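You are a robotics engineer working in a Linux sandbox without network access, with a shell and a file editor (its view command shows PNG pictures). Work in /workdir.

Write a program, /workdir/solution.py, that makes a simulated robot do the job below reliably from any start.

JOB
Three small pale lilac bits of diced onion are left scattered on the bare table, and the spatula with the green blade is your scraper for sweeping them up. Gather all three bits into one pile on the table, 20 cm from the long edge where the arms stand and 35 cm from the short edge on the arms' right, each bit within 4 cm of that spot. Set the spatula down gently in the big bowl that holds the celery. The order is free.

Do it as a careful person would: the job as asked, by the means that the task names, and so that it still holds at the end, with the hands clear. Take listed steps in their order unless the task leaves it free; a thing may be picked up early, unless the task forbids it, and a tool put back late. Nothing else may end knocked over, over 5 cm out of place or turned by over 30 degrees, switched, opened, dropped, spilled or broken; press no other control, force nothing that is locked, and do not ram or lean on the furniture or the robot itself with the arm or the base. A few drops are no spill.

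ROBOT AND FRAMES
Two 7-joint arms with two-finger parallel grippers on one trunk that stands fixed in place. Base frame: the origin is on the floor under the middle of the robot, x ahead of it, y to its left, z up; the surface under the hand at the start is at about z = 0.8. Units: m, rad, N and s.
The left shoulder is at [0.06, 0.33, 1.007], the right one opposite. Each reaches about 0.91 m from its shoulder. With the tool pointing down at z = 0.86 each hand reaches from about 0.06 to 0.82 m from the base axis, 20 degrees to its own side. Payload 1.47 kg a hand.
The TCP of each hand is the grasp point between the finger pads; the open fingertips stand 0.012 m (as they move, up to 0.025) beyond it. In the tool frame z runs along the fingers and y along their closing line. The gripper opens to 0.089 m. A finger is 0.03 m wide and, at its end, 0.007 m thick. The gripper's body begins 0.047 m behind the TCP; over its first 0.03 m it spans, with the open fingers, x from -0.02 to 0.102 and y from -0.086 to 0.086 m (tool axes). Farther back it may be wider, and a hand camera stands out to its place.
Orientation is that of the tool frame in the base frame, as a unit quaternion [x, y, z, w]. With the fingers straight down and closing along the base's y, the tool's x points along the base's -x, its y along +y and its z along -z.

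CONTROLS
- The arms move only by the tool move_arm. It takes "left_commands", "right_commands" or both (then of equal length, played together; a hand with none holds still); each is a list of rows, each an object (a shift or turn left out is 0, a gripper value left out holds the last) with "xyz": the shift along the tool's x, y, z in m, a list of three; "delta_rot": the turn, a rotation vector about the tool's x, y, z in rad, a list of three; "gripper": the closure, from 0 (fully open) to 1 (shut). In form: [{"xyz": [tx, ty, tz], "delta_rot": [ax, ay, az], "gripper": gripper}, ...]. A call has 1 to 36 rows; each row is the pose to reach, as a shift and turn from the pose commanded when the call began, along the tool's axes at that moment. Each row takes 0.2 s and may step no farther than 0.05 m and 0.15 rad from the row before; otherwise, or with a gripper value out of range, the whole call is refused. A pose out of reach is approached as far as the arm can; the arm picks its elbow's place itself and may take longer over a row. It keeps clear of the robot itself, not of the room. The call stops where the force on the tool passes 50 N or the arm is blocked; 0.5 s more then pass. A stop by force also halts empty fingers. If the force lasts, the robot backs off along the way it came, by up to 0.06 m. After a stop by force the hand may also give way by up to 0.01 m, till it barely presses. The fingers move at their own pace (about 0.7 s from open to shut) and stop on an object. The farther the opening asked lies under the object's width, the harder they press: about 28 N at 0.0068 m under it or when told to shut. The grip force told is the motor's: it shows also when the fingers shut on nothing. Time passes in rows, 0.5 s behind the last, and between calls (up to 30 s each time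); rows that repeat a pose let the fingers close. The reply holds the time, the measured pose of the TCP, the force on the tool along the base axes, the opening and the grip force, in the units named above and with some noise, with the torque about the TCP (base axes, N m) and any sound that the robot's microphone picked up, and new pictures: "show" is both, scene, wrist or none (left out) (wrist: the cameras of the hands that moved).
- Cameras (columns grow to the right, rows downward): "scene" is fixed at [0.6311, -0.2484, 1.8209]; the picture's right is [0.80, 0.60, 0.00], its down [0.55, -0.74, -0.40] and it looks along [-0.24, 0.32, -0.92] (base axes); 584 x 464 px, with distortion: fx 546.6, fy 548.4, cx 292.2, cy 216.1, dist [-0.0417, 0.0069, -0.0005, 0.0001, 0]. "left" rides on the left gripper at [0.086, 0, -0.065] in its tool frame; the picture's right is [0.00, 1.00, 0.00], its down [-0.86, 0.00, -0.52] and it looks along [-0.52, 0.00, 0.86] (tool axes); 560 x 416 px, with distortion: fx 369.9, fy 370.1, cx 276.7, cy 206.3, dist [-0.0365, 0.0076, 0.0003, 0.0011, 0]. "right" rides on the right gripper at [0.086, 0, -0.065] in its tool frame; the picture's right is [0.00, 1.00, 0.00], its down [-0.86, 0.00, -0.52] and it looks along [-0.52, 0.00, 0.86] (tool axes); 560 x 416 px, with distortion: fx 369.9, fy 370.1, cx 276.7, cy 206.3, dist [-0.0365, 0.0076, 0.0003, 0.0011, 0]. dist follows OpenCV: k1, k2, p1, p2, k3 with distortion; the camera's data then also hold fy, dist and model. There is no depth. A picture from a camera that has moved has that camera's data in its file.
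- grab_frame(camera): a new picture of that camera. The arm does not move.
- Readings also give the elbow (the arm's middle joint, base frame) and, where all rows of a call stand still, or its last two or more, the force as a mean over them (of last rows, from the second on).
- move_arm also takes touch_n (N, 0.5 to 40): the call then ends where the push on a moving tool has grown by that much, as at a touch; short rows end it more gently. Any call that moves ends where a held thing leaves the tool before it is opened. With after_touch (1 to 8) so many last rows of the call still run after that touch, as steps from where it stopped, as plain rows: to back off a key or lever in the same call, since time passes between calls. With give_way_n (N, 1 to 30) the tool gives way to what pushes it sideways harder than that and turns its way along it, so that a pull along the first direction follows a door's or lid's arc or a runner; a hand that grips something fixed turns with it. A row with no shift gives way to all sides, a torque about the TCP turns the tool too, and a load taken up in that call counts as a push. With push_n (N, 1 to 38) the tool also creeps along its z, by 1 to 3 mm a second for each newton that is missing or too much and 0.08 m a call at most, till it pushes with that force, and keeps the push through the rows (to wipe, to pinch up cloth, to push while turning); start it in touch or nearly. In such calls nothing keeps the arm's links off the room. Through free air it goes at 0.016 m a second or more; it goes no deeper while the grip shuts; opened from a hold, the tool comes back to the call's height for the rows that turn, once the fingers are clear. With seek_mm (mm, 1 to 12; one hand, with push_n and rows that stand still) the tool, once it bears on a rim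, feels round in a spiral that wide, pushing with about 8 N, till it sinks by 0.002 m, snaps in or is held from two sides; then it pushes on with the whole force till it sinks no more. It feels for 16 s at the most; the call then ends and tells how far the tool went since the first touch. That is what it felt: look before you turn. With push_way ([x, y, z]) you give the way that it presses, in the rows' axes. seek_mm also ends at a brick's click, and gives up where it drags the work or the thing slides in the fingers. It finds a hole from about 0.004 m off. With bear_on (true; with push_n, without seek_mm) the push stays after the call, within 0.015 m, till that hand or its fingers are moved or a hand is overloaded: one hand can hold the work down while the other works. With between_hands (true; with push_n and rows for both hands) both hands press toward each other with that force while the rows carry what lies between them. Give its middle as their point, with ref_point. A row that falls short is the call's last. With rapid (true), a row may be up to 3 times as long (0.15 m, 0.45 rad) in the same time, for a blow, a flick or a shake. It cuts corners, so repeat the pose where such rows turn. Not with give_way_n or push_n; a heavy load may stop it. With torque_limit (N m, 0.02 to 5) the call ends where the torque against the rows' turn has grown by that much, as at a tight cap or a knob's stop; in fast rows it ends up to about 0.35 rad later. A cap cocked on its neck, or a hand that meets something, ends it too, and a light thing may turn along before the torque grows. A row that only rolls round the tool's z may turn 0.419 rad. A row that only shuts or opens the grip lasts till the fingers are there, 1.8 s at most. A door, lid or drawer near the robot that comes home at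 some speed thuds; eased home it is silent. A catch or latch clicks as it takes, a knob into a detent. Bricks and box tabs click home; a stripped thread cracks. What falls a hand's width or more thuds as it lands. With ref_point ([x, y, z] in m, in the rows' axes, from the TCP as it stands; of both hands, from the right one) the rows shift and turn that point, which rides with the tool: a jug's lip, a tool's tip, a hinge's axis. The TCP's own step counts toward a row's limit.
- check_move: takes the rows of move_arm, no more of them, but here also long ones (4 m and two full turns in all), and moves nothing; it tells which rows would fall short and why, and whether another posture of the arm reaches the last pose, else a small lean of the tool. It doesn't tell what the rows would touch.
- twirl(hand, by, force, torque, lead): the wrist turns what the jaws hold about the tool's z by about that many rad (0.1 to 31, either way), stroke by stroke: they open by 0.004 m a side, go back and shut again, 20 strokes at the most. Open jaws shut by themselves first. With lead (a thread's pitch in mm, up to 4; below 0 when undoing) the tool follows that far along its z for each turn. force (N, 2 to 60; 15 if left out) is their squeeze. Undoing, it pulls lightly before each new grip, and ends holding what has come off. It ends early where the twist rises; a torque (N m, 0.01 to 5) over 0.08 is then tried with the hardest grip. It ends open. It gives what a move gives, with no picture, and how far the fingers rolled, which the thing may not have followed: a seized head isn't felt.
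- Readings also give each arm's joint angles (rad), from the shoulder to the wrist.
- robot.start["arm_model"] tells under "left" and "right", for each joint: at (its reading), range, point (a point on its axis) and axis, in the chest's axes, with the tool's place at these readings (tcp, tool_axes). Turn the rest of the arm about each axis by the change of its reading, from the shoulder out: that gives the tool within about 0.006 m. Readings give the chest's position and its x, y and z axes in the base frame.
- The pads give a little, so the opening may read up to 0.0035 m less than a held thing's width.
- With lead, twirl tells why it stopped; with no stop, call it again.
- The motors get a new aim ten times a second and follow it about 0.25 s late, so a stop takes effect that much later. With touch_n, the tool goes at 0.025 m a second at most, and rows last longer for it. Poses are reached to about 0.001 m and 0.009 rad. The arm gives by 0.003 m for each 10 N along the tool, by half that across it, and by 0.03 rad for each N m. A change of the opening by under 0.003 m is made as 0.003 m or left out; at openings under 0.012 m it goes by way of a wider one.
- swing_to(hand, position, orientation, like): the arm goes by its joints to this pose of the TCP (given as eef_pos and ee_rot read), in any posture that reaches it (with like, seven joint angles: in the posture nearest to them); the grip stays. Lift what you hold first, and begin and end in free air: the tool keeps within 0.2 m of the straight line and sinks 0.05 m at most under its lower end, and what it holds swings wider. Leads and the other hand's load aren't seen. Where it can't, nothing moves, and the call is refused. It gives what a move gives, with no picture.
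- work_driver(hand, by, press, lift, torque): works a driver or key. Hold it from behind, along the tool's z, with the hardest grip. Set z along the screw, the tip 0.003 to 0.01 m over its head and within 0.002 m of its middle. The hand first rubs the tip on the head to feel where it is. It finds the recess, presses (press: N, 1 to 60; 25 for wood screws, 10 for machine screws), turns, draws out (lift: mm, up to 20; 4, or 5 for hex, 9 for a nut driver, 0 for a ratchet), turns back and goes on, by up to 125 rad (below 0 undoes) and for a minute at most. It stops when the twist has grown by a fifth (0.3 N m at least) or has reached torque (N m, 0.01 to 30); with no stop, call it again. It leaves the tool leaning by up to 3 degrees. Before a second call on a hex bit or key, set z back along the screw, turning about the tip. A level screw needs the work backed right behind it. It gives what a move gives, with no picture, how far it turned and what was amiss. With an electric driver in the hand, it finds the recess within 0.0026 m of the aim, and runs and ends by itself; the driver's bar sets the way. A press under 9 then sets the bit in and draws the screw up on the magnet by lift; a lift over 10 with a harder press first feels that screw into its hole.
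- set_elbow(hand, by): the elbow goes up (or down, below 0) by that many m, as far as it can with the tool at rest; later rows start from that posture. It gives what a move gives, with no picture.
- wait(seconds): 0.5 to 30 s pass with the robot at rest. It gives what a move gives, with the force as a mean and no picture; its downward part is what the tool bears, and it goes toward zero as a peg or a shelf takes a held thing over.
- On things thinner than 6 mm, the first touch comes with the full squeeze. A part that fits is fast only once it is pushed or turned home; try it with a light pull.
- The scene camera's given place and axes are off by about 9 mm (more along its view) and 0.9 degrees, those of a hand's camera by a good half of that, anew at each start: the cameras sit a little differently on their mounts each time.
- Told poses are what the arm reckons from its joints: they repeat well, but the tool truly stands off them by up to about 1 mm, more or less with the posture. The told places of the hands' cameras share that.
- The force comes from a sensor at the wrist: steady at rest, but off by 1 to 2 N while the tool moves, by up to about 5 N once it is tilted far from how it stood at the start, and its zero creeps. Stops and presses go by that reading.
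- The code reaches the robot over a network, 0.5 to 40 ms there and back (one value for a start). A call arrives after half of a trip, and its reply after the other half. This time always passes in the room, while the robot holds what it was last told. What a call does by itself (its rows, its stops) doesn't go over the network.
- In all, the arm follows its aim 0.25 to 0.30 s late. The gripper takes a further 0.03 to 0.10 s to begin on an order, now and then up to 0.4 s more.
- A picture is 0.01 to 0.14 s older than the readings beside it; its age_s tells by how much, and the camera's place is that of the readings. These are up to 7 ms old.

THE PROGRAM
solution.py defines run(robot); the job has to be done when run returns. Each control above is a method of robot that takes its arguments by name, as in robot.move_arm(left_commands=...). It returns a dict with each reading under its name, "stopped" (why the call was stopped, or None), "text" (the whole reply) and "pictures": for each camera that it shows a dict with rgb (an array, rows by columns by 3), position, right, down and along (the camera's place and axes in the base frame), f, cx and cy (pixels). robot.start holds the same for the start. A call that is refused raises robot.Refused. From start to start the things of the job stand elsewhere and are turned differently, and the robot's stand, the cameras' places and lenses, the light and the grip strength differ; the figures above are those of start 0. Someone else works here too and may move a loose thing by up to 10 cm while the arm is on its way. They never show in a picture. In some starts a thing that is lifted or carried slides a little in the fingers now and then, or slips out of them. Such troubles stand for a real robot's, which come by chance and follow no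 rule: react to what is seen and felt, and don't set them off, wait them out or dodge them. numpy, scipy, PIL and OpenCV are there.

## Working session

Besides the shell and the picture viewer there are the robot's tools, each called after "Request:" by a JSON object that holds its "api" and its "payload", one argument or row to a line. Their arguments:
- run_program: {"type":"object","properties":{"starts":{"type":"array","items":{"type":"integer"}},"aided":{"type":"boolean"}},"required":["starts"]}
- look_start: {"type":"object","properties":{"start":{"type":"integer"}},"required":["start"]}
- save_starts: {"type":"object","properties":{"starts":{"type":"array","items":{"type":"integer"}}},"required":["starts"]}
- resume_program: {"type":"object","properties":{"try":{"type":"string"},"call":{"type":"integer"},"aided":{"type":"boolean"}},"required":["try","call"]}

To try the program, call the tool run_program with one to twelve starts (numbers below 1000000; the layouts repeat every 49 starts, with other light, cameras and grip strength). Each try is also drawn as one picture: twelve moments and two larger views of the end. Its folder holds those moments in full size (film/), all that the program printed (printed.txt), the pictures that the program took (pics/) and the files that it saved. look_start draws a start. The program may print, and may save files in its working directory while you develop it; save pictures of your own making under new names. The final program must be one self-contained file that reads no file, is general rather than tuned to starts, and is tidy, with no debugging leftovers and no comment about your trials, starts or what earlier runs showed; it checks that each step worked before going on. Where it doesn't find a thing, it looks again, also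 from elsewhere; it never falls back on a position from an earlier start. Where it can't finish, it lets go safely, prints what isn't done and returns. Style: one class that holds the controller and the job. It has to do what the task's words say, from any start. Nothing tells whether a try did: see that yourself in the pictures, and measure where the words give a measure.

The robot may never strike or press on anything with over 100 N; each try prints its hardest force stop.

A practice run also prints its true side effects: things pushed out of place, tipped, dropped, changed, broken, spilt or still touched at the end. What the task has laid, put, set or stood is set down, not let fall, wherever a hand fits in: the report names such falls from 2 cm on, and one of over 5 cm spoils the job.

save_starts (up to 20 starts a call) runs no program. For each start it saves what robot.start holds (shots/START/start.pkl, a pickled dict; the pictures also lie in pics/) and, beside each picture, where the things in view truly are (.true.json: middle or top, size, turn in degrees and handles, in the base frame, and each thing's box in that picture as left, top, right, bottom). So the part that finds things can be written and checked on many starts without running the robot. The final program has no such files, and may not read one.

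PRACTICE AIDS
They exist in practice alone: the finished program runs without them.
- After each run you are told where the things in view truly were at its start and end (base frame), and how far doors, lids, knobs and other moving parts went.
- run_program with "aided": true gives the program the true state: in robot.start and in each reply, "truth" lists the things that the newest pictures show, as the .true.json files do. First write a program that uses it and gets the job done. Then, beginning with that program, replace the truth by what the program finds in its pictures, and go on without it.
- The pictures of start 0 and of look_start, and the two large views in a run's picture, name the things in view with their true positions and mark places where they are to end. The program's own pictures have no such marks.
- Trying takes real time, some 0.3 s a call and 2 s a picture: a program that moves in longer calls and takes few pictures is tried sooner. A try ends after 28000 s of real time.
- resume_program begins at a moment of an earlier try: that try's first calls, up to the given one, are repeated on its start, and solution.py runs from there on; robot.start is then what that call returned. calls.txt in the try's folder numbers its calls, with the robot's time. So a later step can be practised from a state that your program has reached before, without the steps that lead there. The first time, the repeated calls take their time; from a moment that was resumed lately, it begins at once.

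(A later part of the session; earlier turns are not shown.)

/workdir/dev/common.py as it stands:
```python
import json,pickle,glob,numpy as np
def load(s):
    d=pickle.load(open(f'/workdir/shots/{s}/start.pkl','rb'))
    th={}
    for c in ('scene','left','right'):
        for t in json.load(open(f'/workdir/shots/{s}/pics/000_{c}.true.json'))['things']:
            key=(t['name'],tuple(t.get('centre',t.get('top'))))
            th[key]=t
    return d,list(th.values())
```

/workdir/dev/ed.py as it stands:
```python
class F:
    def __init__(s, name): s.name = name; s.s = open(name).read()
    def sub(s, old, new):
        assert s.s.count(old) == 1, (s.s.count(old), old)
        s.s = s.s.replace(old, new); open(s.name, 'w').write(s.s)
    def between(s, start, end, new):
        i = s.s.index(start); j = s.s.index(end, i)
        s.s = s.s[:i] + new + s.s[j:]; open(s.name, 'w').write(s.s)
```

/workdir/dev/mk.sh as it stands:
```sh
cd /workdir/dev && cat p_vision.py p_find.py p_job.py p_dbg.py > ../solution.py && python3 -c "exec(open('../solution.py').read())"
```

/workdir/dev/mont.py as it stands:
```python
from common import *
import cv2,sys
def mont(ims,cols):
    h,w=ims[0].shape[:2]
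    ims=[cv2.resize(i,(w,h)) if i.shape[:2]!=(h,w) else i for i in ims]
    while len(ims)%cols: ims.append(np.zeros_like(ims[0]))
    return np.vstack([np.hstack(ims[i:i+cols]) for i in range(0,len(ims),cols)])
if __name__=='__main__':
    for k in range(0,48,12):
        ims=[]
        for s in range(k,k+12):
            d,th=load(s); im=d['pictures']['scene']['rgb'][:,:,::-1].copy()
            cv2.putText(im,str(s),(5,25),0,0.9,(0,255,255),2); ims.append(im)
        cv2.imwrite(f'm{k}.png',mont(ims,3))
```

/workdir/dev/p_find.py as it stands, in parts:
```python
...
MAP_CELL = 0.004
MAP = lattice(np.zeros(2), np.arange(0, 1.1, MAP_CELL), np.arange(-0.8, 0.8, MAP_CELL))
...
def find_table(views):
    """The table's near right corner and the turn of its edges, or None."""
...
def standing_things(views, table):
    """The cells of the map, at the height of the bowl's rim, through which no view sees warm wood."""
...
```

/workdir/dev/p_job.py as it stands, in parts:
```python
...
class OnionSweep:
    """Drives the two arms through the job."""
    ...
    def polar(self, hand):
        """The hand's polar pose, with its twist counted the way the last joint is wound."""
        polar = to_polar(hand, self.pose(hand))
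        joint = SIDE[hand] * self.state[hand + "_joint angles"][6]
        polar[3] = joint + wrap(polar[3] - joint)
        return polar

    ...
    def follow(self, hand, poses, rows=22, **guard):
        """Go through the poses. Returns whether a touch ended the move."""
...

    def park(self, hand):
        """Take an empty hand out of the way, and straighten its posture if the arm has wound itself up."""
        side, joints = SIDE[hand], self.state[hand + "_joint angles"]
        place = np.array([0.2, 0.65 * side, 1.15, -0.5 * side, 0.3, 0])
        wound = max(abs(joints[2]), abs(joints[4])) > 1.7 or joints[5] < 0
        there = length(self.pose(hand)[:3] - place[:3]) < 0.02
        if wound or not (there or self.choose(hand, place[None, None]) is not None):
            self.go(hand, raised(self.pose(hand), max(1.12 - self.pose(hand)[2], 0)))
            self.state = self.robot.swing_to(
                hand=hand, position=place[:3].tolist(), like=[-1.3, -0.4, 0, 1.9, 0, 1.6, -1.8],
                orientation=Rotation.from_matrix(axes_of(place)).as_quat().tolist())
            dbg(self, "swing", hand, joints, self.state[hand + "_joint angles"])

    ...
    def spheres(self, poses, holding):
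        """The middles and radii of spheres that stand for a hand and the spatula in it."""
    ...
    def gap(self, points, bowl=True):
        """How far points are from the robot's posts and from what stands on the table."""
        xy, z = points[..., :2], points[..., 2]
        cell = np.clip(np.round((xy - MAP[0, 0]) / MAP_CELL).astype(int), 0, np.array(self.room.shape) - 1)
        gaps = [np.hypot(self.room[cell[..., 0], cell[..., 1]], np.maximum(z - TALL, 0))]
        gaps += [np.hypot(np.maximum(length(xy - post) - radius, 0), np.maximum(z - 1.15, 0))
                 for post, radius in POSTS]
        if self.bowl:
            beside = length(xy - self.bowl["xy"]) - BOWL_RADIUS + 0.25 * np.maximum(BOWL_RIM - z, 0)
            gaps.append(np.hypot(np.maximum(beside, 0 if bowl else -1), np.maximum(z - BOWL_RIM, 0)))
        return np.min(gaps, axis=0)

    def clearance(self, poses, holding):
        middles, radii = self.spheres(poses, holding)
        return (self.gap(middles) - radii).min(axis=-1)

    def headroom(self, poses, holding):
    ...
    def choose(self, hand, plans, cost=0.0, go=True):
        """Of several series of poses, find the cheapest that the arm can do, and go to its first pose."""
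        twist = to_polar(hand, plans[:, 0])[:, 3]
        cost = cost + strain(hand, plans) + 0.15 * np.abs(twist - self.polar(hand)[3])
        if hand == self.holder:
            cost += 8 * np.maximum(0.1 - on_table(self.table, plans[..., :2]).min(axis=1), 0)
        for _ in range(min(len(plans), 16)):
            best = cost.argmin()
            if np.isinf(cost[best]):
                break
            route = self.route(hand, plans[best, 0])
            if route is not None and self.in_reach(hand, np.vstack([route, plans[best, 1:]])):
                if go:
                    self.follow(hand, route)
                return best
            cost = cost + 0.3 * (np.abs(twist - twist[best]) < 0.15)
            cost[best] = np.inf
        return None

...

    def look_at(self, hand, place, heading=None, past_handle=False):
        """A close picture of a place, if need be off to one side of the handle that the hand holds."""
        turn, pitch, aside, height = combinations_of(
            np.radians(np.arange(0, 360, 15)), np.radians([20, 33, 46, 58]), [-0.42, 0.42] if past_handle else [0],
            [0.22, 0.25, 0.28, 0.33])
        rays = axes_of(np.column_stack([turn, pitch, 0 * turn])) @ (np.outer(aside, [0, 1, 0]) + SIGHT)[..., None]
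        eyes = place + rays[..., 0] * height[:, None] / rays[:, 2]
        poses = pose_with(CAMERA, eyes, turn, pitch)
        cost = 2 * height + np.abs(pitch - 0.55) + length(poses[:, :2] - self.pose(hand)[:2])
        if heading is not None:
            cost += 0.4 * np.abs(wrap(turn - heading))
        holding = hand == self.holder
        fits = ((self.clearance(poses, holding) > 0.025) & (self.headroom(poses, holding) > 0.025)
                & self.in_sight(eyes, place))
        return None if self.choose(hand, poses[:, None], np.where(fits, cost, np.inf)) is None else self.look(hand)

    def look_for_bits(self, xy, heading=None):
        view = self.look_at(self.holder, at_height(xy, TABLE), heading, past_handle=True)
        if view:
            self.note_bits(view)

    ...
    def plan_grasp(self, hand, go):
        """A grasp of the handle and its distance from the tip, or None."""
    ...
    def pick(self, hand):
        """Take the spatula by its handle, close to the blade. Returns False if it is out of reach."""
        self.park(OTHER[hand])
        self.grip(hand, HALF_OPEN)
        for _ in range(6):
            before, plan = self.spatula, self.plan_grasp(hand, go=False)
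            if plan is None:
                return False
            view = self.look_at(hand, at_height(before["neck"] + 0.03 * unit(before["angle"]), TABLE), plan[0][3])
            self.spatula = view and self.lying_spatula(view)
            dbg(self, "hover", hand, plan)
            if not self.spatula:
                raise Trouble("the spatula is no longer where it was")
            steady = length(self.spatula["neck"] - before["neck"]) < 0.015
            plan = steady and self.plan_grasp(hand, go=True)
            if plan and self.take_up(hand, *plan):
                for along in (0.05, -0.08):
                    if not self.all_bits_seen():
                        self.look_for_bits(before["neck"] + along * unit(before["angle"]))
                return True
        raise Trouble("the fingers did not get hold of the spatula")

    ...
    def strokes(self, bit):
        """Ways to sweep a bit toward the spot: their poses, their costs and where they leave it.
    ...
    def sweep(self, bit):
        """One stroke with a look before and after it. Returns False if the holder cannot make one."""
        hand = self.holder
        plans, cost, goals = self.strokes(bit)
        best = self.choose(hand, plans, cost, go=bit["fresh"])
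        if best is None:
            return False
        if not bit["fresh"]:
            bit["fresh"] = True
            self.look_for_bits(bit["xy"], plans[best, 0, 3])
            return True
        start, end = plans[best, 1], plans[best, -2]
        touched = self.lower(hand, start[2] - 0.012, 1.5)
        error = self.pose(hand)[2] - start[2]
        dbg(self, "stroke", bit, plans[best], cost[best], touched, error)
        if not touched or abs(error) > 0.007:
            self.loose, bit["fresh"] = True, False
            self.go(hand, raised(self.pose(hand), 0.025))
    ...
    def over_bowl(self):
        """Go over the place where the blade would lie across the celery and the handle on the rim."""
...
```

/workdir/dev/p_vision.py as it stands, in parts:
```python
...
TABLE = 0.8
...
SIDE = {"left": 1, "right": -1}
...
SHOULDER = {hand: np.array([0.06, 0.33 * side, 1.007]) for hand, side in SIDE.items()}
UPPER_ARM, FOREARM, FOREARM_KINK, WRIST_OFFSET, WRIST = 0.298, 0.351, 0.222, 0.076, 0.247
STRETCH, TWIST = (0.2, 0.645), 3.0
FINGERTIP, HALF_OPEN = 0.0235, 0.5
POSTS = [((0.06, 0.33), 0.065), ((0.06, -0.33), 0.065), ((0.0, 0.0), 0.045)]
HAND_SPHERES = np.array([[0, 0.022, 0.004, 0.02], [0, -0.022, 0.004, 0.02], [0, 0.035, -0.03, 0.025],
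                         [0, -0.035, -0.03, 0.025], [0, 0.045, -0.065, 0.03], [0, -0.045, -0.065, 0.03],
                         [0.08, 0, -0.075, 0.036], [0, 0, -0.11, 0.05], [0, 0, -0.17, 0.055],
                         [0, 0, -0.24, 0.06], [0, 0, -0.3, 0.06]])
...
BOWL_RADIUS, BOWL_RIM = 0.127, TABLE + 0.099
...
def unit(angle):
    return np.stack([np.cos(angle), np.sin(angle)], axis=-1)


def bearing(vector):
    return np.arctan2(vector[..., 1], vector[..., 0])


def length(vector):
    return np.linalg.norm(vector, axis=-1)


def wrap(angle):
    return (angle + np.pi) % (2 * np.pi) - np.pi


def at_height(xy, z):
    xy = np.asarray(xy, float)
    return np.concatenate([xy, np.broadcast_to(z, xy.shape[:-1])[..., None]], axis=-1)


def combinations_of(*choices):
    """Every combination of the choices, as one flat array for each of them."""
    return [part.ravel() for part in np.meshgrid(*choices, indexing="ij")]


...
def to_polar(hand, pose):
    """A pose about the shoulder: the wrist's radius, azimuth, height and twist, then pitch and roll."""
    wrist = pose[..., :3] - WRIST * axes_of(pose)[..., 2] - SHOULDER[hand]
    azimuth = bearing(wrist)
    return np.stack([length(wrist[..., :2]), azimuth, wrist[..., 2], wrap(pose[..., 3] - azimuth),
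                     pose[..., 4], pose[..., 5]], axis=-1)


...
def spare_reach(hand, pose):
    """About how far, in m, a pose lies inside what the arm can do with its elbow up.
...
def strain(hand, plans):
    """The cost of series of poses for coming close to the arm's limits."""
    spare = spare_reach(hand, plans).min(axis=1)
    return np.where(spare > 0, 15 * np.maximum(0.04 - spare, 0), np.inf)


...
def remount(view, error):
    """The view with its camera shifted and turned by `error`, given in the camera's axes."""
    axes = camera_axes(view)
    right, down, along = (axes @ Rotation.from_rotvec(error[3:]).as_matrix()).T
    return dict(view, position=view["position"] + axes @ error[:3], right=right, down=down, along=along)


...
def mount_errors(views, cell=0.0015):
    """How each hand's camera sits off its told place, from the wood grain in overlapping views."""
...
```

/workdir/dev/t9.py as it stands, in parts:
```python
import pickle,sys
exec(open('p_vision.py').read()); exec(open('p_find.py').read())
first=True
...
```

```bash
cd /workdir/dev && sed -n 24,34p ../runs/019_start18/log.txt | cut -c1-260; ls ../runs/019_start18 ../runs/019_start18/film; cat kin.py | head -60; grep -h -c . ../runs/019_start18/printed.txt
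```

```text
  reject left [0.56, -1.13, 0.13, 1.34, 0.61, 0.0] row 5 (row 5: the arm would meet the robot's body; short by 0.026 m and 0.087 rad; another posture of the arm reaches the 
  reject left [0.6, -0.89, 0.12, -2.03, 0.72, 0.0] row 22, 23, 24, 25, 26 (row 22: the arm would meet the other arm; short by 0.047 m and 0.0 rad; another posture of the arm
  reject left [0.58, -1.08, 0.13, 1.12, 0.51, 0.0] row 5 (row 5: the arm would meet the robot's body; short by 0.02 m and 0.035 rad; another posture of the arm reaches the l
  reject left [0.56, -1.13, 0.13, 1.34, 0.61, 0.0] row 5 (row 5: the arm would meet the robot's body; short by 0.026 m and 0.087 rad; another posture of the arm reaches the 
  reject left [0.59, -1.1, 0.13, 0.97, 0.51, 0.0] row 5 (row 5: the arm would meet the robot's body; short by 0.011 m and 0.017 rad; another posture of the arm reaches the 
    q left [0.54, -0.93, 0.12, -1.8, 0.75, -0.01] [1.7, 0.5, -0.9, 1.8, 1.0, 1.5, -2.2] [0.08, 0.17, 1.26]
t87 trouble 13 the left hand did not get there: stopped in row 14 (right hand): the arm was blocked (upper arm on something outside); the commanded pose is now the measured one
    q left [0.5, -0.89, 0.12, -2.25, -0.01, -0.0] [1.9, 0.4, -1.1, 2.0, 0.5, 1.0, -2.6] [0.06, 0.18, 1.27]
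    q left [0.36, 1.36, 0.38, -1.86, 0.3, -0.0] [1.2, 0.4, -2.7, 1.9, 0.4, 1.8, -2.0] [0.1, 0.28, 1.3]
    q right [0.26, 0.43, 0.36, 1.14, 0.49, -0.0] [0.4, -0.7, 0.0, 2.2, 0.5, 1.4, -1.2] [-0.08, -0.39, 1.26]
    q right [0.38, -0.08, 0.36, 1.65, 0.49, 0.0] [0.3, -0.3, -0.3, 1.9, 0.4, 1.5, -1.6] [0.02, -0.36, 1.3]
../runs/019_start18:
calls.txt
film
film.png
log.txt
pics
printed.txt
shots.pkl
solution.py

../runs/019_start18/film:
00_0s.png
01_108s.png
02_286s.png
03_701s.png
04_1078s.png
05_1634s.png
06_2238s.png
07_2900s.png
08_3571s.png
09_4389s.png
10_5398s.png
11_6521s.png
class Arm:
    def __init__(s,m,chest,axes):
        A=np.array(axes,float).T; c=np.array(chest,float)
        s.at=np.array(m['at']); s.lim=np.array(m['range'])
        s.pt=np.array(m['point'])@A.T+c; s.ax=np.array(m['axis'])@A.T
        s.ax/=np.linalg.norm(s.ax,axis=1)[:,None]
        s.tcp=A@m['tcp']+c; s.R=Rot.from_matrix(A@np.array(m['tool_axes']).T).as_matrix()
        s.K=np.array([[[0,-a[2],a[1]],[a[2],0,-a[0]],[-a[1],a[0],0]] for a in s.ax]); s.KK=s.K@s.K
    def fk(s,q):
        q=np.atleast_2d(q); n=len(q); R=np.broadcast_to(np.eye(3),(n,3,3)); t=np.zeros((n,3))
        P=np.empty((n,7,3)); A=np.empty((n,7,3)); d=q-s.at
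        for i in range(7):
            P[:,i]=R@s.pt[i]+t; A[:,i]=R@s.ax[i]
            R=R@(np.eye(3)+np.sin(d[:,i,None,None])*s.K[i]+(1-np.cos(d[:,i,None,None]))*s.KK[i])
            t=P[:,i]-R@s.pt[i]
        return R@s.tcp+t,R@s.R,P,A
    def ik(s,p,R,q,iters=40,margin=0.12):
        q=np.array(np.atleast_2d(q),float); lo=s.lim[:,0]+margin; hi=s.lim[:,1]-margin
        for k in range(iters+1):
            t,Q,P,A=s.fk(q)
            e=np.hstack([p-t,0.3*Rot.from_matrix(R@Q.transpose(0,2,1)).as_rotvec()])
            if k==iters: break
            J=np.concatenate([np.cross(A,t[:,None]-P),0.3*A],2).transpose(0,2,1)
            def solve(J): return (J.transpose(0,2,1)@np.linalg.solve(J@J.transpose(0,2,1)+3e-4*np.eye(6),e[...,None]))[...,0]
            dq=solve(J); stuck=((q<=lo)&(dq<0))|((q>=hi)&(dq>0))
            if stuck.any(): dq=solve(J*~stuck[:,None,:])
            dq*=np.minimum(1,0.5/np.maximum(np.abs(dq).max(1),1e-9))[:,None]
            q=np.clip(q+dq,lo,hi)
        return q,np.linalg.norm(e,axis=1)
13
```

```bash
cd /workdir/dev && cat > lay.py <<'EOF'
import json,glob,pickle,numpy as np
L={}
for s in range(49):
    th={}
    T=json.load(open(glob.glob(f'/workdir/shots/{s}/pics/*scene*.true.json')[0])) if glob.glob(f'/workdir/shots/{s}/pics/*scene*.true.json') else json.load(open(glob.glob(f'/workdir/shots/{s}/*scene*.true.json')[0]))
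    L[s]=T
pickle.dump(L,open('lay.pkl','wb'))
print(json.dumps(L[12])[:1500])
EOF
python3 lay.py; cat data.py | head -30
```

```text
{"time_s": 0.0, "things": [{"name": "silicone spatula", "centre": [0.32, 0.35, 0.806], "size": [0.266, 0.054, 0.013], "yaw": -70.0, "tilt": 0, "foot_top_z": [0.8, 0.813], "handles": [[0.304, 0.396, 0.807]], "box": [404, 116, 508, 174]}, {"name": "onion piece", "centre": [0.492, 0.036, 0.801], "size": [0.017, 0.011, 0.003], "yaw": 70.0, "tilt": 0, "foot_top_z": [0.8, 0.803]}, {"name": "plank table", "top": [0.72, 0.46, 0.8], "size": [1.78, 1.06], "yaw": -90.0}, {"name": "onion piece", "centre": [0.514, -0.362, 0.801], "size": [0.019, 0.014, 0.003], "yaw": -42.0, "tilt": 0, "foot_top_z": [0.8, 0.803], "box": [145, 252, 154, 259]}, {"name": "onion piece", "centre": [0.479, -0.254, 0.802], "size": [0.023, 0.017, 0.004], "yaw": 177.0, "tilt": 0, "foot_top_z": [0.8, 0.804], "box": [196, 229, 203, 239]}, {"name": "enamel bowl", "centre": [0.721, 0.155, 0.849], "size": [0.254, 0.254, 0.099], "yaw": -90.0, "tilt": 0, "foot_top_z": [0.8, 0.899], "box": [346, 255, 483, 395]}]}
import glob,pickle,numpy as np
def sets():
    for f in sorted(glob.glob('/workdir/runs/01[12]_*/shots.pkl')):
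        sh=pickle.load(open(f,'rb')); th={}
        for tag,c,p,l in sh:
            for t in l['truth']: th[(t['name'],tuple(t.get('centre',t.get('top'))))]=t
        yield int(f.split('start')[1].split('/')[0]),sh,list(th.values())
```

```bash
cd /workdir/dev && python3 - <<'EOF'
import cv2
from mont import mont
a=[cv2.imread('/workdir/runs/019_start18/film/'+n) for n in ('01_108s.png','03_701s.png','06_2238s.png','11_6521s.png')]
print(a[0].shape)
m=mont(a,2); k=min(1,1400/m.shape[1]); cv2.imwrite('v.png',cv2.resize(m,None,fx=k,fy=k,interpolation=cv2.INTER_AREA))
EOF
```

```text
(400, 640, 3)
```

View /workdir/dev/v.png

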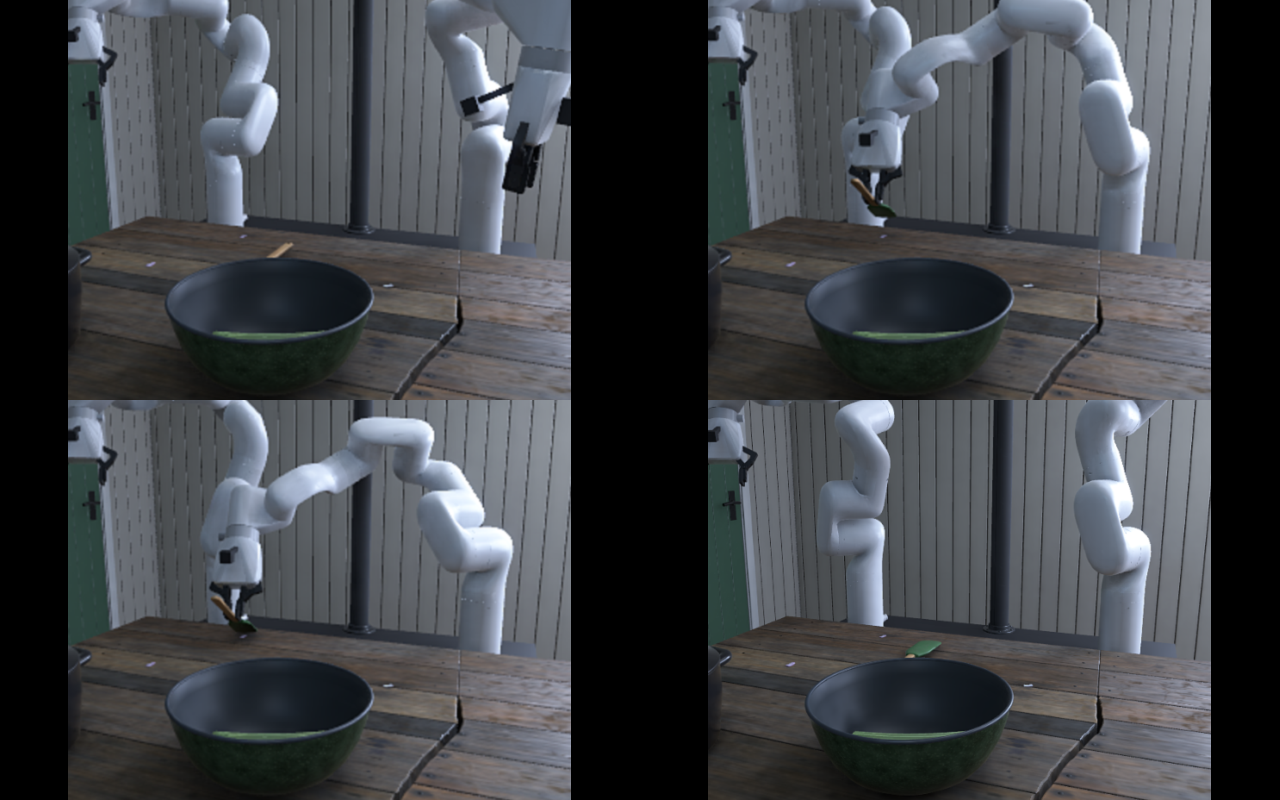

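```bash
cd /workdir/dev && python3 - <<'EOF'
from ed import F
v = F('p_vision.py')
v.sub('''POSTS = [((0.06, 0.33), 0.065), ((0.06, -0.33), 0.065), ((0.0, 0.0), 0.045)]
''', '''POSTS = [((0.06, 0.33), 0.065, 0.0), ((0.06, -0.33), 0.065, 0.0), ((0.0, 0.0), 0.045, 0.0),
         ((0.06, 0.33), 0.135, 0.95), ((0.06, -0.33), 0.135, 0.95)]     # axis, radius, lower end
''')
v.sub('STRETCH, TWIST = (0.2, 0.645), 3.0', 'STRETCH, TWIST = (0.13, 0.645), 3.0')
f = F('p_job.py')
f.sub('''        gaps += [np.hypot(np.maximum(length(xy - post) - radius, 0), np.maximum(z - 1.15, 0))
                 for post, radius in POSTS]
''', '''        gaps += [np.hypot(np.maximum(length(xy - axis) - radius, 0), np.maximum(low - z, 0))
                 for axis, radius, low in POSTS]
''')
f.sub('''    def look_at(self, hand, place, heading=None, past_handle=False):
        """A close picture of a place, if need be off to one side of the handle that the hand holds."""
''', '''    def look_at(self, hand, place, before=None, past_handle=False):
        """A close picture of a place, taken on the way to the pose `before`; or None."""
''')
f.sub('''        if heading is not None:
            cost += 0.4 * np.abs(wrap(turn - heading))
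''', '''        if before is not None:
            cost += 0.4 * np.abs(to_polar(hand, poses)[:, 3] - to_polar(hand, before)[3])
''')
f.sub('''    def look_for_bits(self, xy, heading=None):
        view = self.look_at(self.holder, at_height(xy, TABLE), heading, past_handle=True)
''', '''    def look_for_bits(self, xy, before=None):
        view = self.look_at(self.holder, at_height(xy, TABLE), before, past_handle=True)
''')
f.sub('TABLE), plan[0][3])', 'TABLE), plan[0])')
f.sub('self.look_for_bits(bit["xy"], plans[best, 0, 3])', 'self.look_for_bits(bit["xy"], plans[best, 0])')
f.sub('''    def park(self, hand):''', '''    def raise_elbow(self, hand):
        """Bring the elbow back over the line from the shoulder to the wrist if it has swung aside."""
        aside = unit(self.polar(hand)[1] + np.pi / 2) @ (self.state[hand + "_elbow"] - SHOULDER[hand])[:2]
        if abs(aside) > 0.13:
            self.state = self.robot.set_elbow(hand=hand, by=0.2)
            dbg(self, "elbow", aside, self.state[hand + "_elbow"], self.state[hand + "_joint angles"])

    def park(self, hand):''')
f.sub('''                    self.follow(hand, route)
                return best
''', '''                    self.follow(hand, route)
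                    self.raise_elbow(hand)
                return best
''')
EOF
cat > off.py <<'EOF'
import pickle,sys
src=open('p_vision.py').read()+open('p_find.py').read()+open('p_job.py').read()
exec(src)
def dbg(*a): pass
L=pickle.load(open('lay.pkl','rb'))
def world(s):
    th=L[s]['things']; B=[t for t in th if 'enamel' in t['name']][0]; S=[t for t in th if 'spat' in t['name']]
    class R: start={}
    o=OnionSweep(R); b=np.array(B['centre'][:2]); o.bowl={'xy':b,'stalk':np.pi/2}
    o.spot=b+[-0.361,-0.265]; o.table=(o.spot-[0.2,0.35],0.0)
    o.bits=[{'xy':np.array(t['centre'][:2]),'area':150e-6,'points':np.array(t['centre'][:2])+0.008*unit(np.arange(8)*np.pi/4)} for t in th if 'onion p' in t['name'] and t['size'][0]>0.015 and t['centre'][2]<0.805]
    pot=b+[-0.045,-0.5]
    o.room=np.maximum(length(MAP-pot)-0.15,0)
    if S:
        y=np.radians(S[0]['yaw']); o.spatula={'neck':np.array(S[0]['centre'][:2])+0.027*unit(y),'angle':y}
    return o
def best(o,hand,plans,cost=0,go=False):
    c=cost+strain(hand,plans); o.last=c.min(); return None if np.isinf(c.min()) else c.argmin()
OnionSweep.choose=best
if __name__=='__main__':
  for s in range(49):
    o=world(s); g=[]
    for h in SIDE:
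        p=o.spatula and o.plan_grasp(h,False); g.append('-' if not p else '%.1f(r%.2f t%.1f)'%(o.last,*to_polar(h,p[0])[[0,3]]))
    st=[]
    for b in o.bits:
        pl,c,_=o.strokes(b); st.append('/'.join('%.1f'%np.min(c+strain(h,pl)) for h in SIDE))
    pl,c=o.over_bowl()
    print(s,*g,'|',*st,'| bowl %.2f'%o.bowl['xy'][0],'/'.join('%.1f'%np.min(c+strain(h,pl)) for h in SIDE))
EOF
python3 off.py | sed 's/inf/-/g'
```

```text
0 0.3(r0.30 t0.6) 0.0(r0.50 t-1.2) | 0.1/0.9 1.5/1.2 -/1.5 | bowl 0.72 0.1/2.0
1 0.3(r0.35 t2.7) 0.0(r0.59 t1.3) | 3.8/0.6 3.3/0.1 3.9/0.3 | bowl 0.72 0.1/1.6
2 0.3(r0.21 t-2.8) 0.0(r0.67 t2.1) | 1.0/0.4 8.0/1.1 -/1.3 | bowl 0.72 0.1/2.0
3 0.2(r0.43 t1.6) - | 0.9/0.5 -/- 2.7/0.0 | bowl 0.72 0.1/2.0
4 0.4(r0.32 t2.9) 0.2(r0.68 t1.6) | 0.0/2.2 1.0/0.7 0.0/2.0 | bowl 0.72 0.1/2.0
5 0.3(r0.37 t-1.0) 0.0(r0.56 t-2.6) | 3.6/1.0 -/1.2 2.0/4.0 | bowl 0.72 0.1/2.0
6 0.2(r0.41 t1.9) 0.0(r0.62 t0.6) | -/- 0.8/1.2 1.5/3.7 | bowl 0.72 0.2/2.9
7 0.0(r0.49 t-2.1) - | 3.4/0.8 0.3/0.4 | bowl 0.72 0.2/2.9
8 0.3(r0.39 t-0.9) 1.6(r0.71 t-2.0) | 3.3/3.4 -/- | bowl 0.72 0.1/2.0
9 1.4(r0.40 t-2.9) - | 4.1/0.3 3.3/0.0 0.0/0.6 | bowl 0.77 0.9/2.3
10 0.1(r0.48 t-1.5) - | 0.5/2.5 -/4.8 0.6/4.2 | bowl 0.77 0.6/3.2
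11 0.3(r0.29 t-0.0) - | 0.0/3.4 2.0/3.2 0.5/1.1 | bowl 0.77 0.6/3.2
12 0.2(r0.26 t1.9) - | 0.0/2.3 -/- -/1.2 | bowl 0.72 0.1/2.0
13 1.0(r0.49 t1.8) 1.0(r0.66 t0.6) | -/- 0.9/0.2 | bowl 0.72 0.1/2.0
14 0.1(r0.47 t2.2) 0.0(r0.53 t0.7) | 0.3/3.6 1.0/0.9 0.0/1.3 | bowl 0.77 0.6/3.2
15 0.2(r0.28 t1.4) - | 0.7/1.2 1.1/1.1 -/- | bowl 0.77 0.4/-
16 0.3(r0.30 t0.2) - | 0.0/4.4 | bowl 0.77 0.6/3.2
17 0.0(r0.50 t1.2) 0.0(r0.60 t-0.1) | 0.8/1.5 -/- 3.2/0.2 | bowl 0.77 0.4/-
18 0.3(r0.33 t2.7) - | 0.4/1.8 5.4/0.8 | bowl 0.72 0.1/1.6
19 0.3(r0.35 t-2.5) - | 3.4/0.9 -/0.3 -/- | bowl 0.72 0.1/1.6
20 1.5(r0.20 t1.0) 1.2(r0.68 t-0.4) | -/- 3.0/0.0 3.4/0.3 | bowl 0.72 0.1/2.0
21 0.2(r0.42 t-0.4) 0.0(r0.51 t-2.0) | 1.0/1.0 -/- -/1.7 | bowl 0.72 0.2/2.9
22 0.2(r0.43 t1.1) 0.0(r0.55 t-0.3) | 0.5/2.2 1.4/0.4 -/3.3 | bowl 0.77 0.6/3.2
23 0.6(r0.42 t3.0) - | 0.9/0.3 4.0/0.5 1.8/0.5 | bowl 0.72 0.1/2.0
24 0.4(r0.30 t2.9) - | 1.1/0.4 0.0/2.0 2.3/3.0 | bowl 0.72 0.1/1.6
25 0.2(r0.44 t-2.4) 0.1(r0.68 t2.7) | 1.2/0.6 3.0/0.0 -/- | bowl 0.77 0.6/3.2
26 0.3(r0.36 t-2.4) 0.0(r0.66 t2.6) | -/0.3 1.3/0.1 | bowl 0.72 0.1/1.6
27 0.2(r0.41 t-0.6) - | 0.0/0.8 1.6/1.3 1.0/3.4 | bowl 0.77 0.4/-
28 0.2(r0.41 t-1.5) 0.5(r0.58 t-2.9) | 1.2/0.8 4.1/0.1 3.6/0.5 | bowl 0.72 0.1/2.0
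29 1.5(r0.20 t-0.8) 1.1(r0.64 t-2.3) | 1.5/0.7 -/- -/- | bowl 0.72 0.1/2.0
30 0.3(r0.39 t0.8) 0.6(r0.71 t-0.3) | 0.0/2.2 -/- 0.3/2.4 | bowl 0.72 0.1/2.0
31 0.1(r0.47 t0.1) - | -/- 0.0/1.0 | bowl 0.77 0.9/2.3
32 0.2(r0.26 t-1.1) 0.2(r0.59 t-2.8) | 2.0/2.9 5.9/1.0 0.2/1.2 | bowl 0.72 0.2/2.9
33 0.3(r0.34 t-1.4) 1.5(r0.52 t-3.0) | -/- 1.0/3.1 | bowl 0.72 0.2/2.9
34 0.2(r0.44 t2.2) 0.5(r0.71 t1.0) | 4.7/0.7 0.8/0.3 | bowl 0.72 0.1/1.6
35 0.0(r0.56 t0.7) - | 0.9/0.0 1.8/1.1 0.0/0.1 | bowl 0.82 2.1/3.2
36 0.1(r0.47 t-1.7) 1.6(r0.49 t3.0) | -/0.2 2.1/4.7 | bowl 0.72 0.1/1.6
37 0.3(r0.31 t-1.7) 2.4(r0.61 t2.9) | 0.8/0.3 -/1.1 1.2/0.0 | bowl 0.72 0.1/2.0
38 0.0(r0.50 t1.8) - | 1.3/3.7 3.9/0.0 -/1.8 | bowl 0.77 0.6/3.2
39 0.1(r0.23 t-0.5) - | 0.7/1.6 | bowl 0.72 0.2/2.9
40 0.4(r0.32 t2.9) 0.4(r0.70 t1.7) | 0.2/2.6 2.7/0.3 3.0/1.3 | bowl 0.72 0.1/2.0
41 0.2(r0.28 t0.9) 0.0(r0.64 t-0.5) | 0.9/0.2 -/0.2 1.6/2.7 | bowl 0.72 0.1/1.6
42 0.3(r0.35 t-0.4) - | 1.6/0.8 2.4/2.2 3.0/0.0 | bowl 0.72 0.1/1.6
43 0.3(r0.31 t0.1) 0.1(r0.68 t-1.2) | 1.5/2.8 -/1.5 3.9/0.5 | bowl 0.72 0.1/2.0
44 0.3(r0.32 t0.5) 0.0(r0.57 t-1.1) | 0.9/1.8 -/- 0.0/2.0 | bowl 0.72 0.1/2.0
45 0.3(r0.37 t0.0) 0.0(r0.67 t-1.2) | 0.3/4.6 3.4/1.0 0.0/2.0 | bowl 0.77 0.6/3.2
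46 0.2(r0.26 t-1.2) 0.3(r0.61 t-2.8) | 0.7/1.4 1.1/1.0 -/- | bowl 0.77 0.4/-
47 0.3(r0.33 t-0.1) 0.1(r0.49 t-2.0) | 0.0/1.0 -/1.9 0.4/2.4 | bowl 0.77 0.6/3.2
48 0.3(r0.33 t1.4) 0.1(r0.47 t-0.5) | 2.1/2.8 2.1/0.6 0.7/2.0 | bowl 0.72 0.1/1.6
```

```bash
cd /workdir/dev && cat > room.py <<'EOF'
import pickle
exec(open('p_vision.py').read()+open('p_find.py').read())
out={}
ims=[]
for r in ('019_start12','019_start21','019_start10','019_start1'):
    sh=pickle.load(open(f'../runs/{r}/shots.pkl','rb'))[:10]
    V=[s[2] for s in sh]; m=mount_errors(V); V=[remount(v,m[v['hand']]) for v in V]
    T=find_table(V); b=max(filter(None,map(find_bowl,V)),key=lambda q:q['score'])
    o=standing_things(V,T)&(length(MAP-b['xy'])>BOWL_RADIUS+0.07)
    lab,n=ndimage.label(o)
    for k in range(1,n+1):
        P=MAP[lab==k]-b['xy']; print(r,P.min(0).round(3),P.max(0).round(3))
    out[r]=MAP[o]-b['xy']; ims.append((o*255).astype(np.uint8))
pickle.dump(out['019_start12'],open('pot.pkl','wb'))
cv2.imwrite('v.png',np.hstack(ims))
EOF
python3 room.py; python3 - <<'EOF'
from ed import F
f=F('/workdir/dev/off.py')
f.sub('''    pot=b+[-0.045,-0.5]
    o.room=np.maximum(length(MAP-pot)-0.15,0)
''','''    m=np.zeros(MAP.shape[:2],bool); c=np.round((POT+b-MAP[0,0])/MAP_CELL).astype(int); c=c[((c>=0)&(c<m.shape)).all(1)]; m[c[:,0],c[:,1]]=True
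    o.room=MAP_CELL*ndimage.distance_transform_edt(~m)
''')
f.sub("def world(s):","POT=pickle.load(open('pot.pkl','rb'))\ndef world(s):")
f.sub("    print(s,*g,'|',*st,","    if any(min(map(float,x.split('/')))>2.5 for x in st): print(s,*g,'|',*st,[b['xy'].round(2).tolist() for b in o.bits],")
EOF
python3 off.py | sed 's/inf/-/g'
```

```text
019_start12 [-0.053 -0.508] [ 0.195 -0.256]
019_start21 [-0.054 -0.492] [ 0.178 -0.252]
019_start10 [-0.053 -0.49 ] [ 0.139 -0.254]
019_start1 [-0.053 -0.501] [ 0.131 -0.265]
019_start1 [ 0.047 -0.261] [ 0.047 -0.261]
6 0.2(r0.41 t1.9) 0.0(r0.62 t0.6) | -/- 0.8/1.2 1.5/3.7 [[0.25, 0.26], [0.22, -0.1], [0.63, 0.03]] | bowl 0.72 0.2/2.9
8 0.3(r0.39 t-0.9) 1.6(r0.71 t-2.0) | 3.3/3.4 -/1.4 [[0.25, 0.12], [0.6, -0.2]] | bowl 0.72 0.1/2.0
10 0.1(r0.48 t-1.5) - | 0.5/2.5 -/4.8 0.6/4.2 [[0.4, 0.27], [0.26, -0.23], [0.59, 0.02]] | bowl 0.77 0.6/3.2
17 0.0(r0.50 t1.2) 0.0(r0.60 t-0.1) | 0.8/1.5 -/- 3.2/0.0 [[0.41, 0.19], [0.24, -0.27], [0.47, -0.14]] | bowl 0.77 0.4/-
20 1.5(r0.20 t1.0) 1.2(r0.68 t-0.4) | -/5.5 3.0/0.0 3.4/0.1 [[0.2, -0.18], [0.38, -0.27], [0.43, -0.18]] | bowl 0.72 0.1/2.0
22 0.2(r0.43 t1.1) 0.0(r0.55 t-0.3) | 0.5/2.2 1.4/0.4 -/3.4 [[0.51, -0.07], [0.39, -0.32], [0.66, -0.14]] | bowl 0.77 0.6/3.2
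29 1.5(r0.20 t-0.8) 1.1(r0.64 t-2.3) | 1.5/0.7 -/- 4.1/0.1 [[0.29, 0.11], [0.21, -0.31], [0.53, -0.23]] | bowl 0.72 0.1/2.0
31 0.1(r0.47 t0.1) - | -/- 0.0/1.0 [[0.25, -0.31], [0.52, 0.04]] | bowl 0.77 0.9/2.3
```

```bash
cd /workdir/dev && cat > off2.py <<'EOF'
from off import *
import off
for s,xy in ((31,(0.25,-0.31)),(6,(0.25,0.26)),(29,(0.21,-0.31)),(17,(0.24,-0.27)),(8,(0.25,0.12))):
    o=world(s); b=min(o.bits,key=lambda b:length(b['xy']-xy))
    pl,c,g=o.strokes(b)
    veer, push, slope, behind = combinations_of(np.array([0, -10, 10, -20, 20, -32, 32, -45, 45, -65, 65, -90, 90]), [0, 1],np.array([36, 42, 48, 55, 62, 69]), [0.008, 0.014, 0.022])
    mid,rad=o.spheres(pl,True); gap=(o.gap(mid)-rad).min(1); n=len(HAND_SPHERES)
    hand,spat=gap[:,:n].min(1),gap[:,n:].min(1)
    print(s,xy,'way',np.degrees(bearing(o.spot-b['xy'])).round(),'near',(b['xy']-o.table[0]).round(3))
    for h in SIDE:
        sp=spare_reach(h,pl).min(1)
        ok=np.flatnonzero((sp>0)&(spat>0.006)&(behind==0.014))
        ok=ok[np.argsort(np.abs(veer[ok]))][:7]
        print('  ',h,[(int(veer[k]),int(push[k]),int(slope[k]),round(float(hand[k]),3),round(float(sp[k]),3)) for k in ok])
EOF
python3 off2.py
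```

```text
31 (0.25, -0.31) way 43.0 near [0.04 0.2 ]
   left [(0, 0, 36, -0.06, 0.001), (-10, 0, 36, -0.06, 0.015), (-10, 0, 42, -0.06, 0.003), (-20, 0, 36, -0.06, 0.03), (-20, 0, 42, -0.06, 0.023), (-20, 0, 48, -0.06, 0.015), (-20, 0, 55, -0.06, 0.006)]
   right [(20, 1, 36, -0.03, 0.021), (20, 1, 42, -0.03, 0.016), (20, 1, 48, -0.03, 0.012), (20, 1, 55, -0.027, 0.008), (20, 1, 62, -0.019, 0.005), (20, 1, 69, -0.011, 0.003), (32, 1, 36, -0.03, 0.03)]
6 (0.25, 0.26) way -71.0 near [0.089 0.671]
   left [(0, 1, 36, -0.03, 0.017), (0, 1, 42, -0.03, 0.013), (0, 1, 48, -0.029, 0.01), (0, 1, 55, -0.02, 0.007), (0, 1, 62, -0.011, 0.004), (0, 1, 69, -0.003, 0.002), (-10, 1, 36, -0.03, 0.024)]
   right [(0, 0, 36, -0.037, 0.014), (0, 1, 48, -0.029, 0.0), (-10, 0, 36, -0.019, 0.005), (10, 0, 36, -0.054, 0.025), (10, 0, 42, -0.06, 0.0), (20, 0, 36, -0.06, 0.037), (20, 0, 42, -0.06, 0.017)]
29 (0.21, -0.31) way 53.0 near [0.053 0.153]
   left [(-10, 0, 36, -0.06, 0.009), (-20, 0, 36, -0.06, 0.023), (-20, 0, 42, -0.06, 0.009), (-32, 0, 36, -0.06, 0.04), (-32, 0, 42, -0.06, 0.033), (-32, 0, 48, -0.06, 0.024), (-32, 0, 55, -0.06, 0.014)]
   right [(32, 1, 36, -0.038, 0.001), (32, 1, 42, -0.034, 0.014), (32, 1, 48, -0.033, 0.014), (32, 1, 55, -0.03, 0.009), (32, 1, 62, -0.03, 0.005), (32, 1, 69, -0.03, 0.002), (45, 1, 48, -0.032, 0.008)]
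17 (0.24, -0.27) way 50.0 near [0.026 0.139]
   left [(0, 0, 36, -0.06, 0.031), (0, 0, 42, -0.06, 0.011), (-10, 0, 36, -0.06, 0.045), (-10, 0, 42, -0.06, 0.029), (-10, 0, 48, -0.06, 0.012), (10, 0, 36, -0.06, 0.019), (-20, 0, 36, -0.06, 0.059)]
   right [(32, 1, 36, -0.03, 0.023), (32, 1, 42, -0.03, 0.018), (32, 1, 48, -0.03, 0.013), (32, 1, 55, -0.03, 0.009), (32, 1, 62, -0.023, 0.006), (32, 1, 69, -0.016, 0.004), (45, 1, 36, -0.027, 0.023)]
8 (0.25, 0.12) way -65.0 near [0.089 0.584]
   left [(-10, 1, 62, 0.053, 0.001), (-20, 1, 36, 0.018, 0.013), (-20, 1, 42, 0.028, 0.011), (-20, 1, 48, 0.039, 0.009), (-20, 1, 55, 0.047, 0.008), (-20, 1, 62, 0.057, 0.006), (-20, 1, 69, 0.047, 0.004)]
   right [(0, 0, 36, -0.01, 0.04), (0, 0, 42, -0.041, 0.038), (0, 0, 48, -0.06, 0.037), (0, 0, 55, -0.06, 0.035), (0, 0, 62, -0.06, 0.033), (0, 0, 69, -0.06, 0.025), (-10, 0, 36, -0.001, 0.03)]
```

```bash
cd /workdir/dev && python3 - <<'EOF'
from ed import F
v = F('p_vision.py')
v.sub('''POSTS = [((0.06, 0.33), 0.065, 0.0), ((0.06, -0.33), 0.065, 0.0), ((0.0, 0.0), 0.045, 0.0),
         ((0.06, 0.33), 0.135, 0.95), ((0.06, -0.33), 0.135, 0.95)]     # axis, radius, lower end
''', '''POSTS = [((0.06, 0.33), 0.065), ((0.06, -0.33), 0.065), ((0.0, 0.0), 0.045)]
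HOUSING_RADIUS, HOUSING_BOTTOM = 0.145, 0.95    # what a shoulder's housing sweeps as it turns
''')
f = F('p_job.py')
f.sub('''        gaps += [np.hypot(np.maximum(length(xy - axis) - radius, 0), np.maximum(low - z, 0))
                 for axis, radius, low in POSTS]
''', '''        gaps += [length(xy - post) - radius for post, radius in POSTS]
''')
f.sub('''        middles, radii = self.spheres(poses, holding)
        return (self.gap(middles) - radii).min(axis=-1)
''', '''        """The least gap. The arm keeps its hand off the shoulders by itself, but not the spatula."""
        middles, radii = self.spheres(poses, holding)
        gaps, held = self.gap(middles), np.arange(len(radii)) >= len(HAND_SPHERES)
        for shoulder in SHOULDER.values():
            housing = np.hypot(np.maximum(length(middles[..., :2] - shoulder[:2]) - HOUSING_RADIUS, 0),
                               np.maximum(HOUSING_BOTTOM - middles[..., 2], 0))
            gaps = np.where(held, np.minimum(gaps, housing), gaps)
        return (gaps - radii).min(axis=-1)
''')
f.sub('range(min(len(plans), 16))', 'range(min(len(plans), 30))')
EOF
python3 off.py | sed 's/inf/-/g'; sh mk.sh
```

```text
10 0.1(r0.48 t-1.5) - | 0.5/2.5 3.0/4.2 0.6/4.2 [[0.4, 0.27], [0.26, -0.23], [0.59, 0.02]] | bowl 0.77 0.6/3.2
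17 0.0(r0.50 t1.2) 0.0(r0.60 t-0.1) | 0.8/1.5 3.4/4.0 3.2/0.0 [[0.41, 0.19], [0.24, -0.27], [0.47, -0.14]] | bowl 0.77 0.4/-
22 0.2(r0.43 t1.1) 0.0(r0.55 t-0.3) | 0.5/2.2 1.4/0.4 -/3.4 [[0.51, -0.07], [0.39, -0.32], [0.66, -0.14]] | bowl 0.77 0.6/3.2
29 1.0(r0.19 t-0.9) 0.0(r0.66 t-2.4) | 1.7/0.1 -/5.0 4.1/0.1 [[0.29, 0.11], [0.21, -0.31], [0.53, -0.23]] | bowl 0.72 0.1/2.0
31 0.1(r0.47 t0.1) - | 3.6/3.6 0.0/1.0 [[0.25, -0.31], [0.52, 0.04]] | bowl 0.77 0.9/2.3
```

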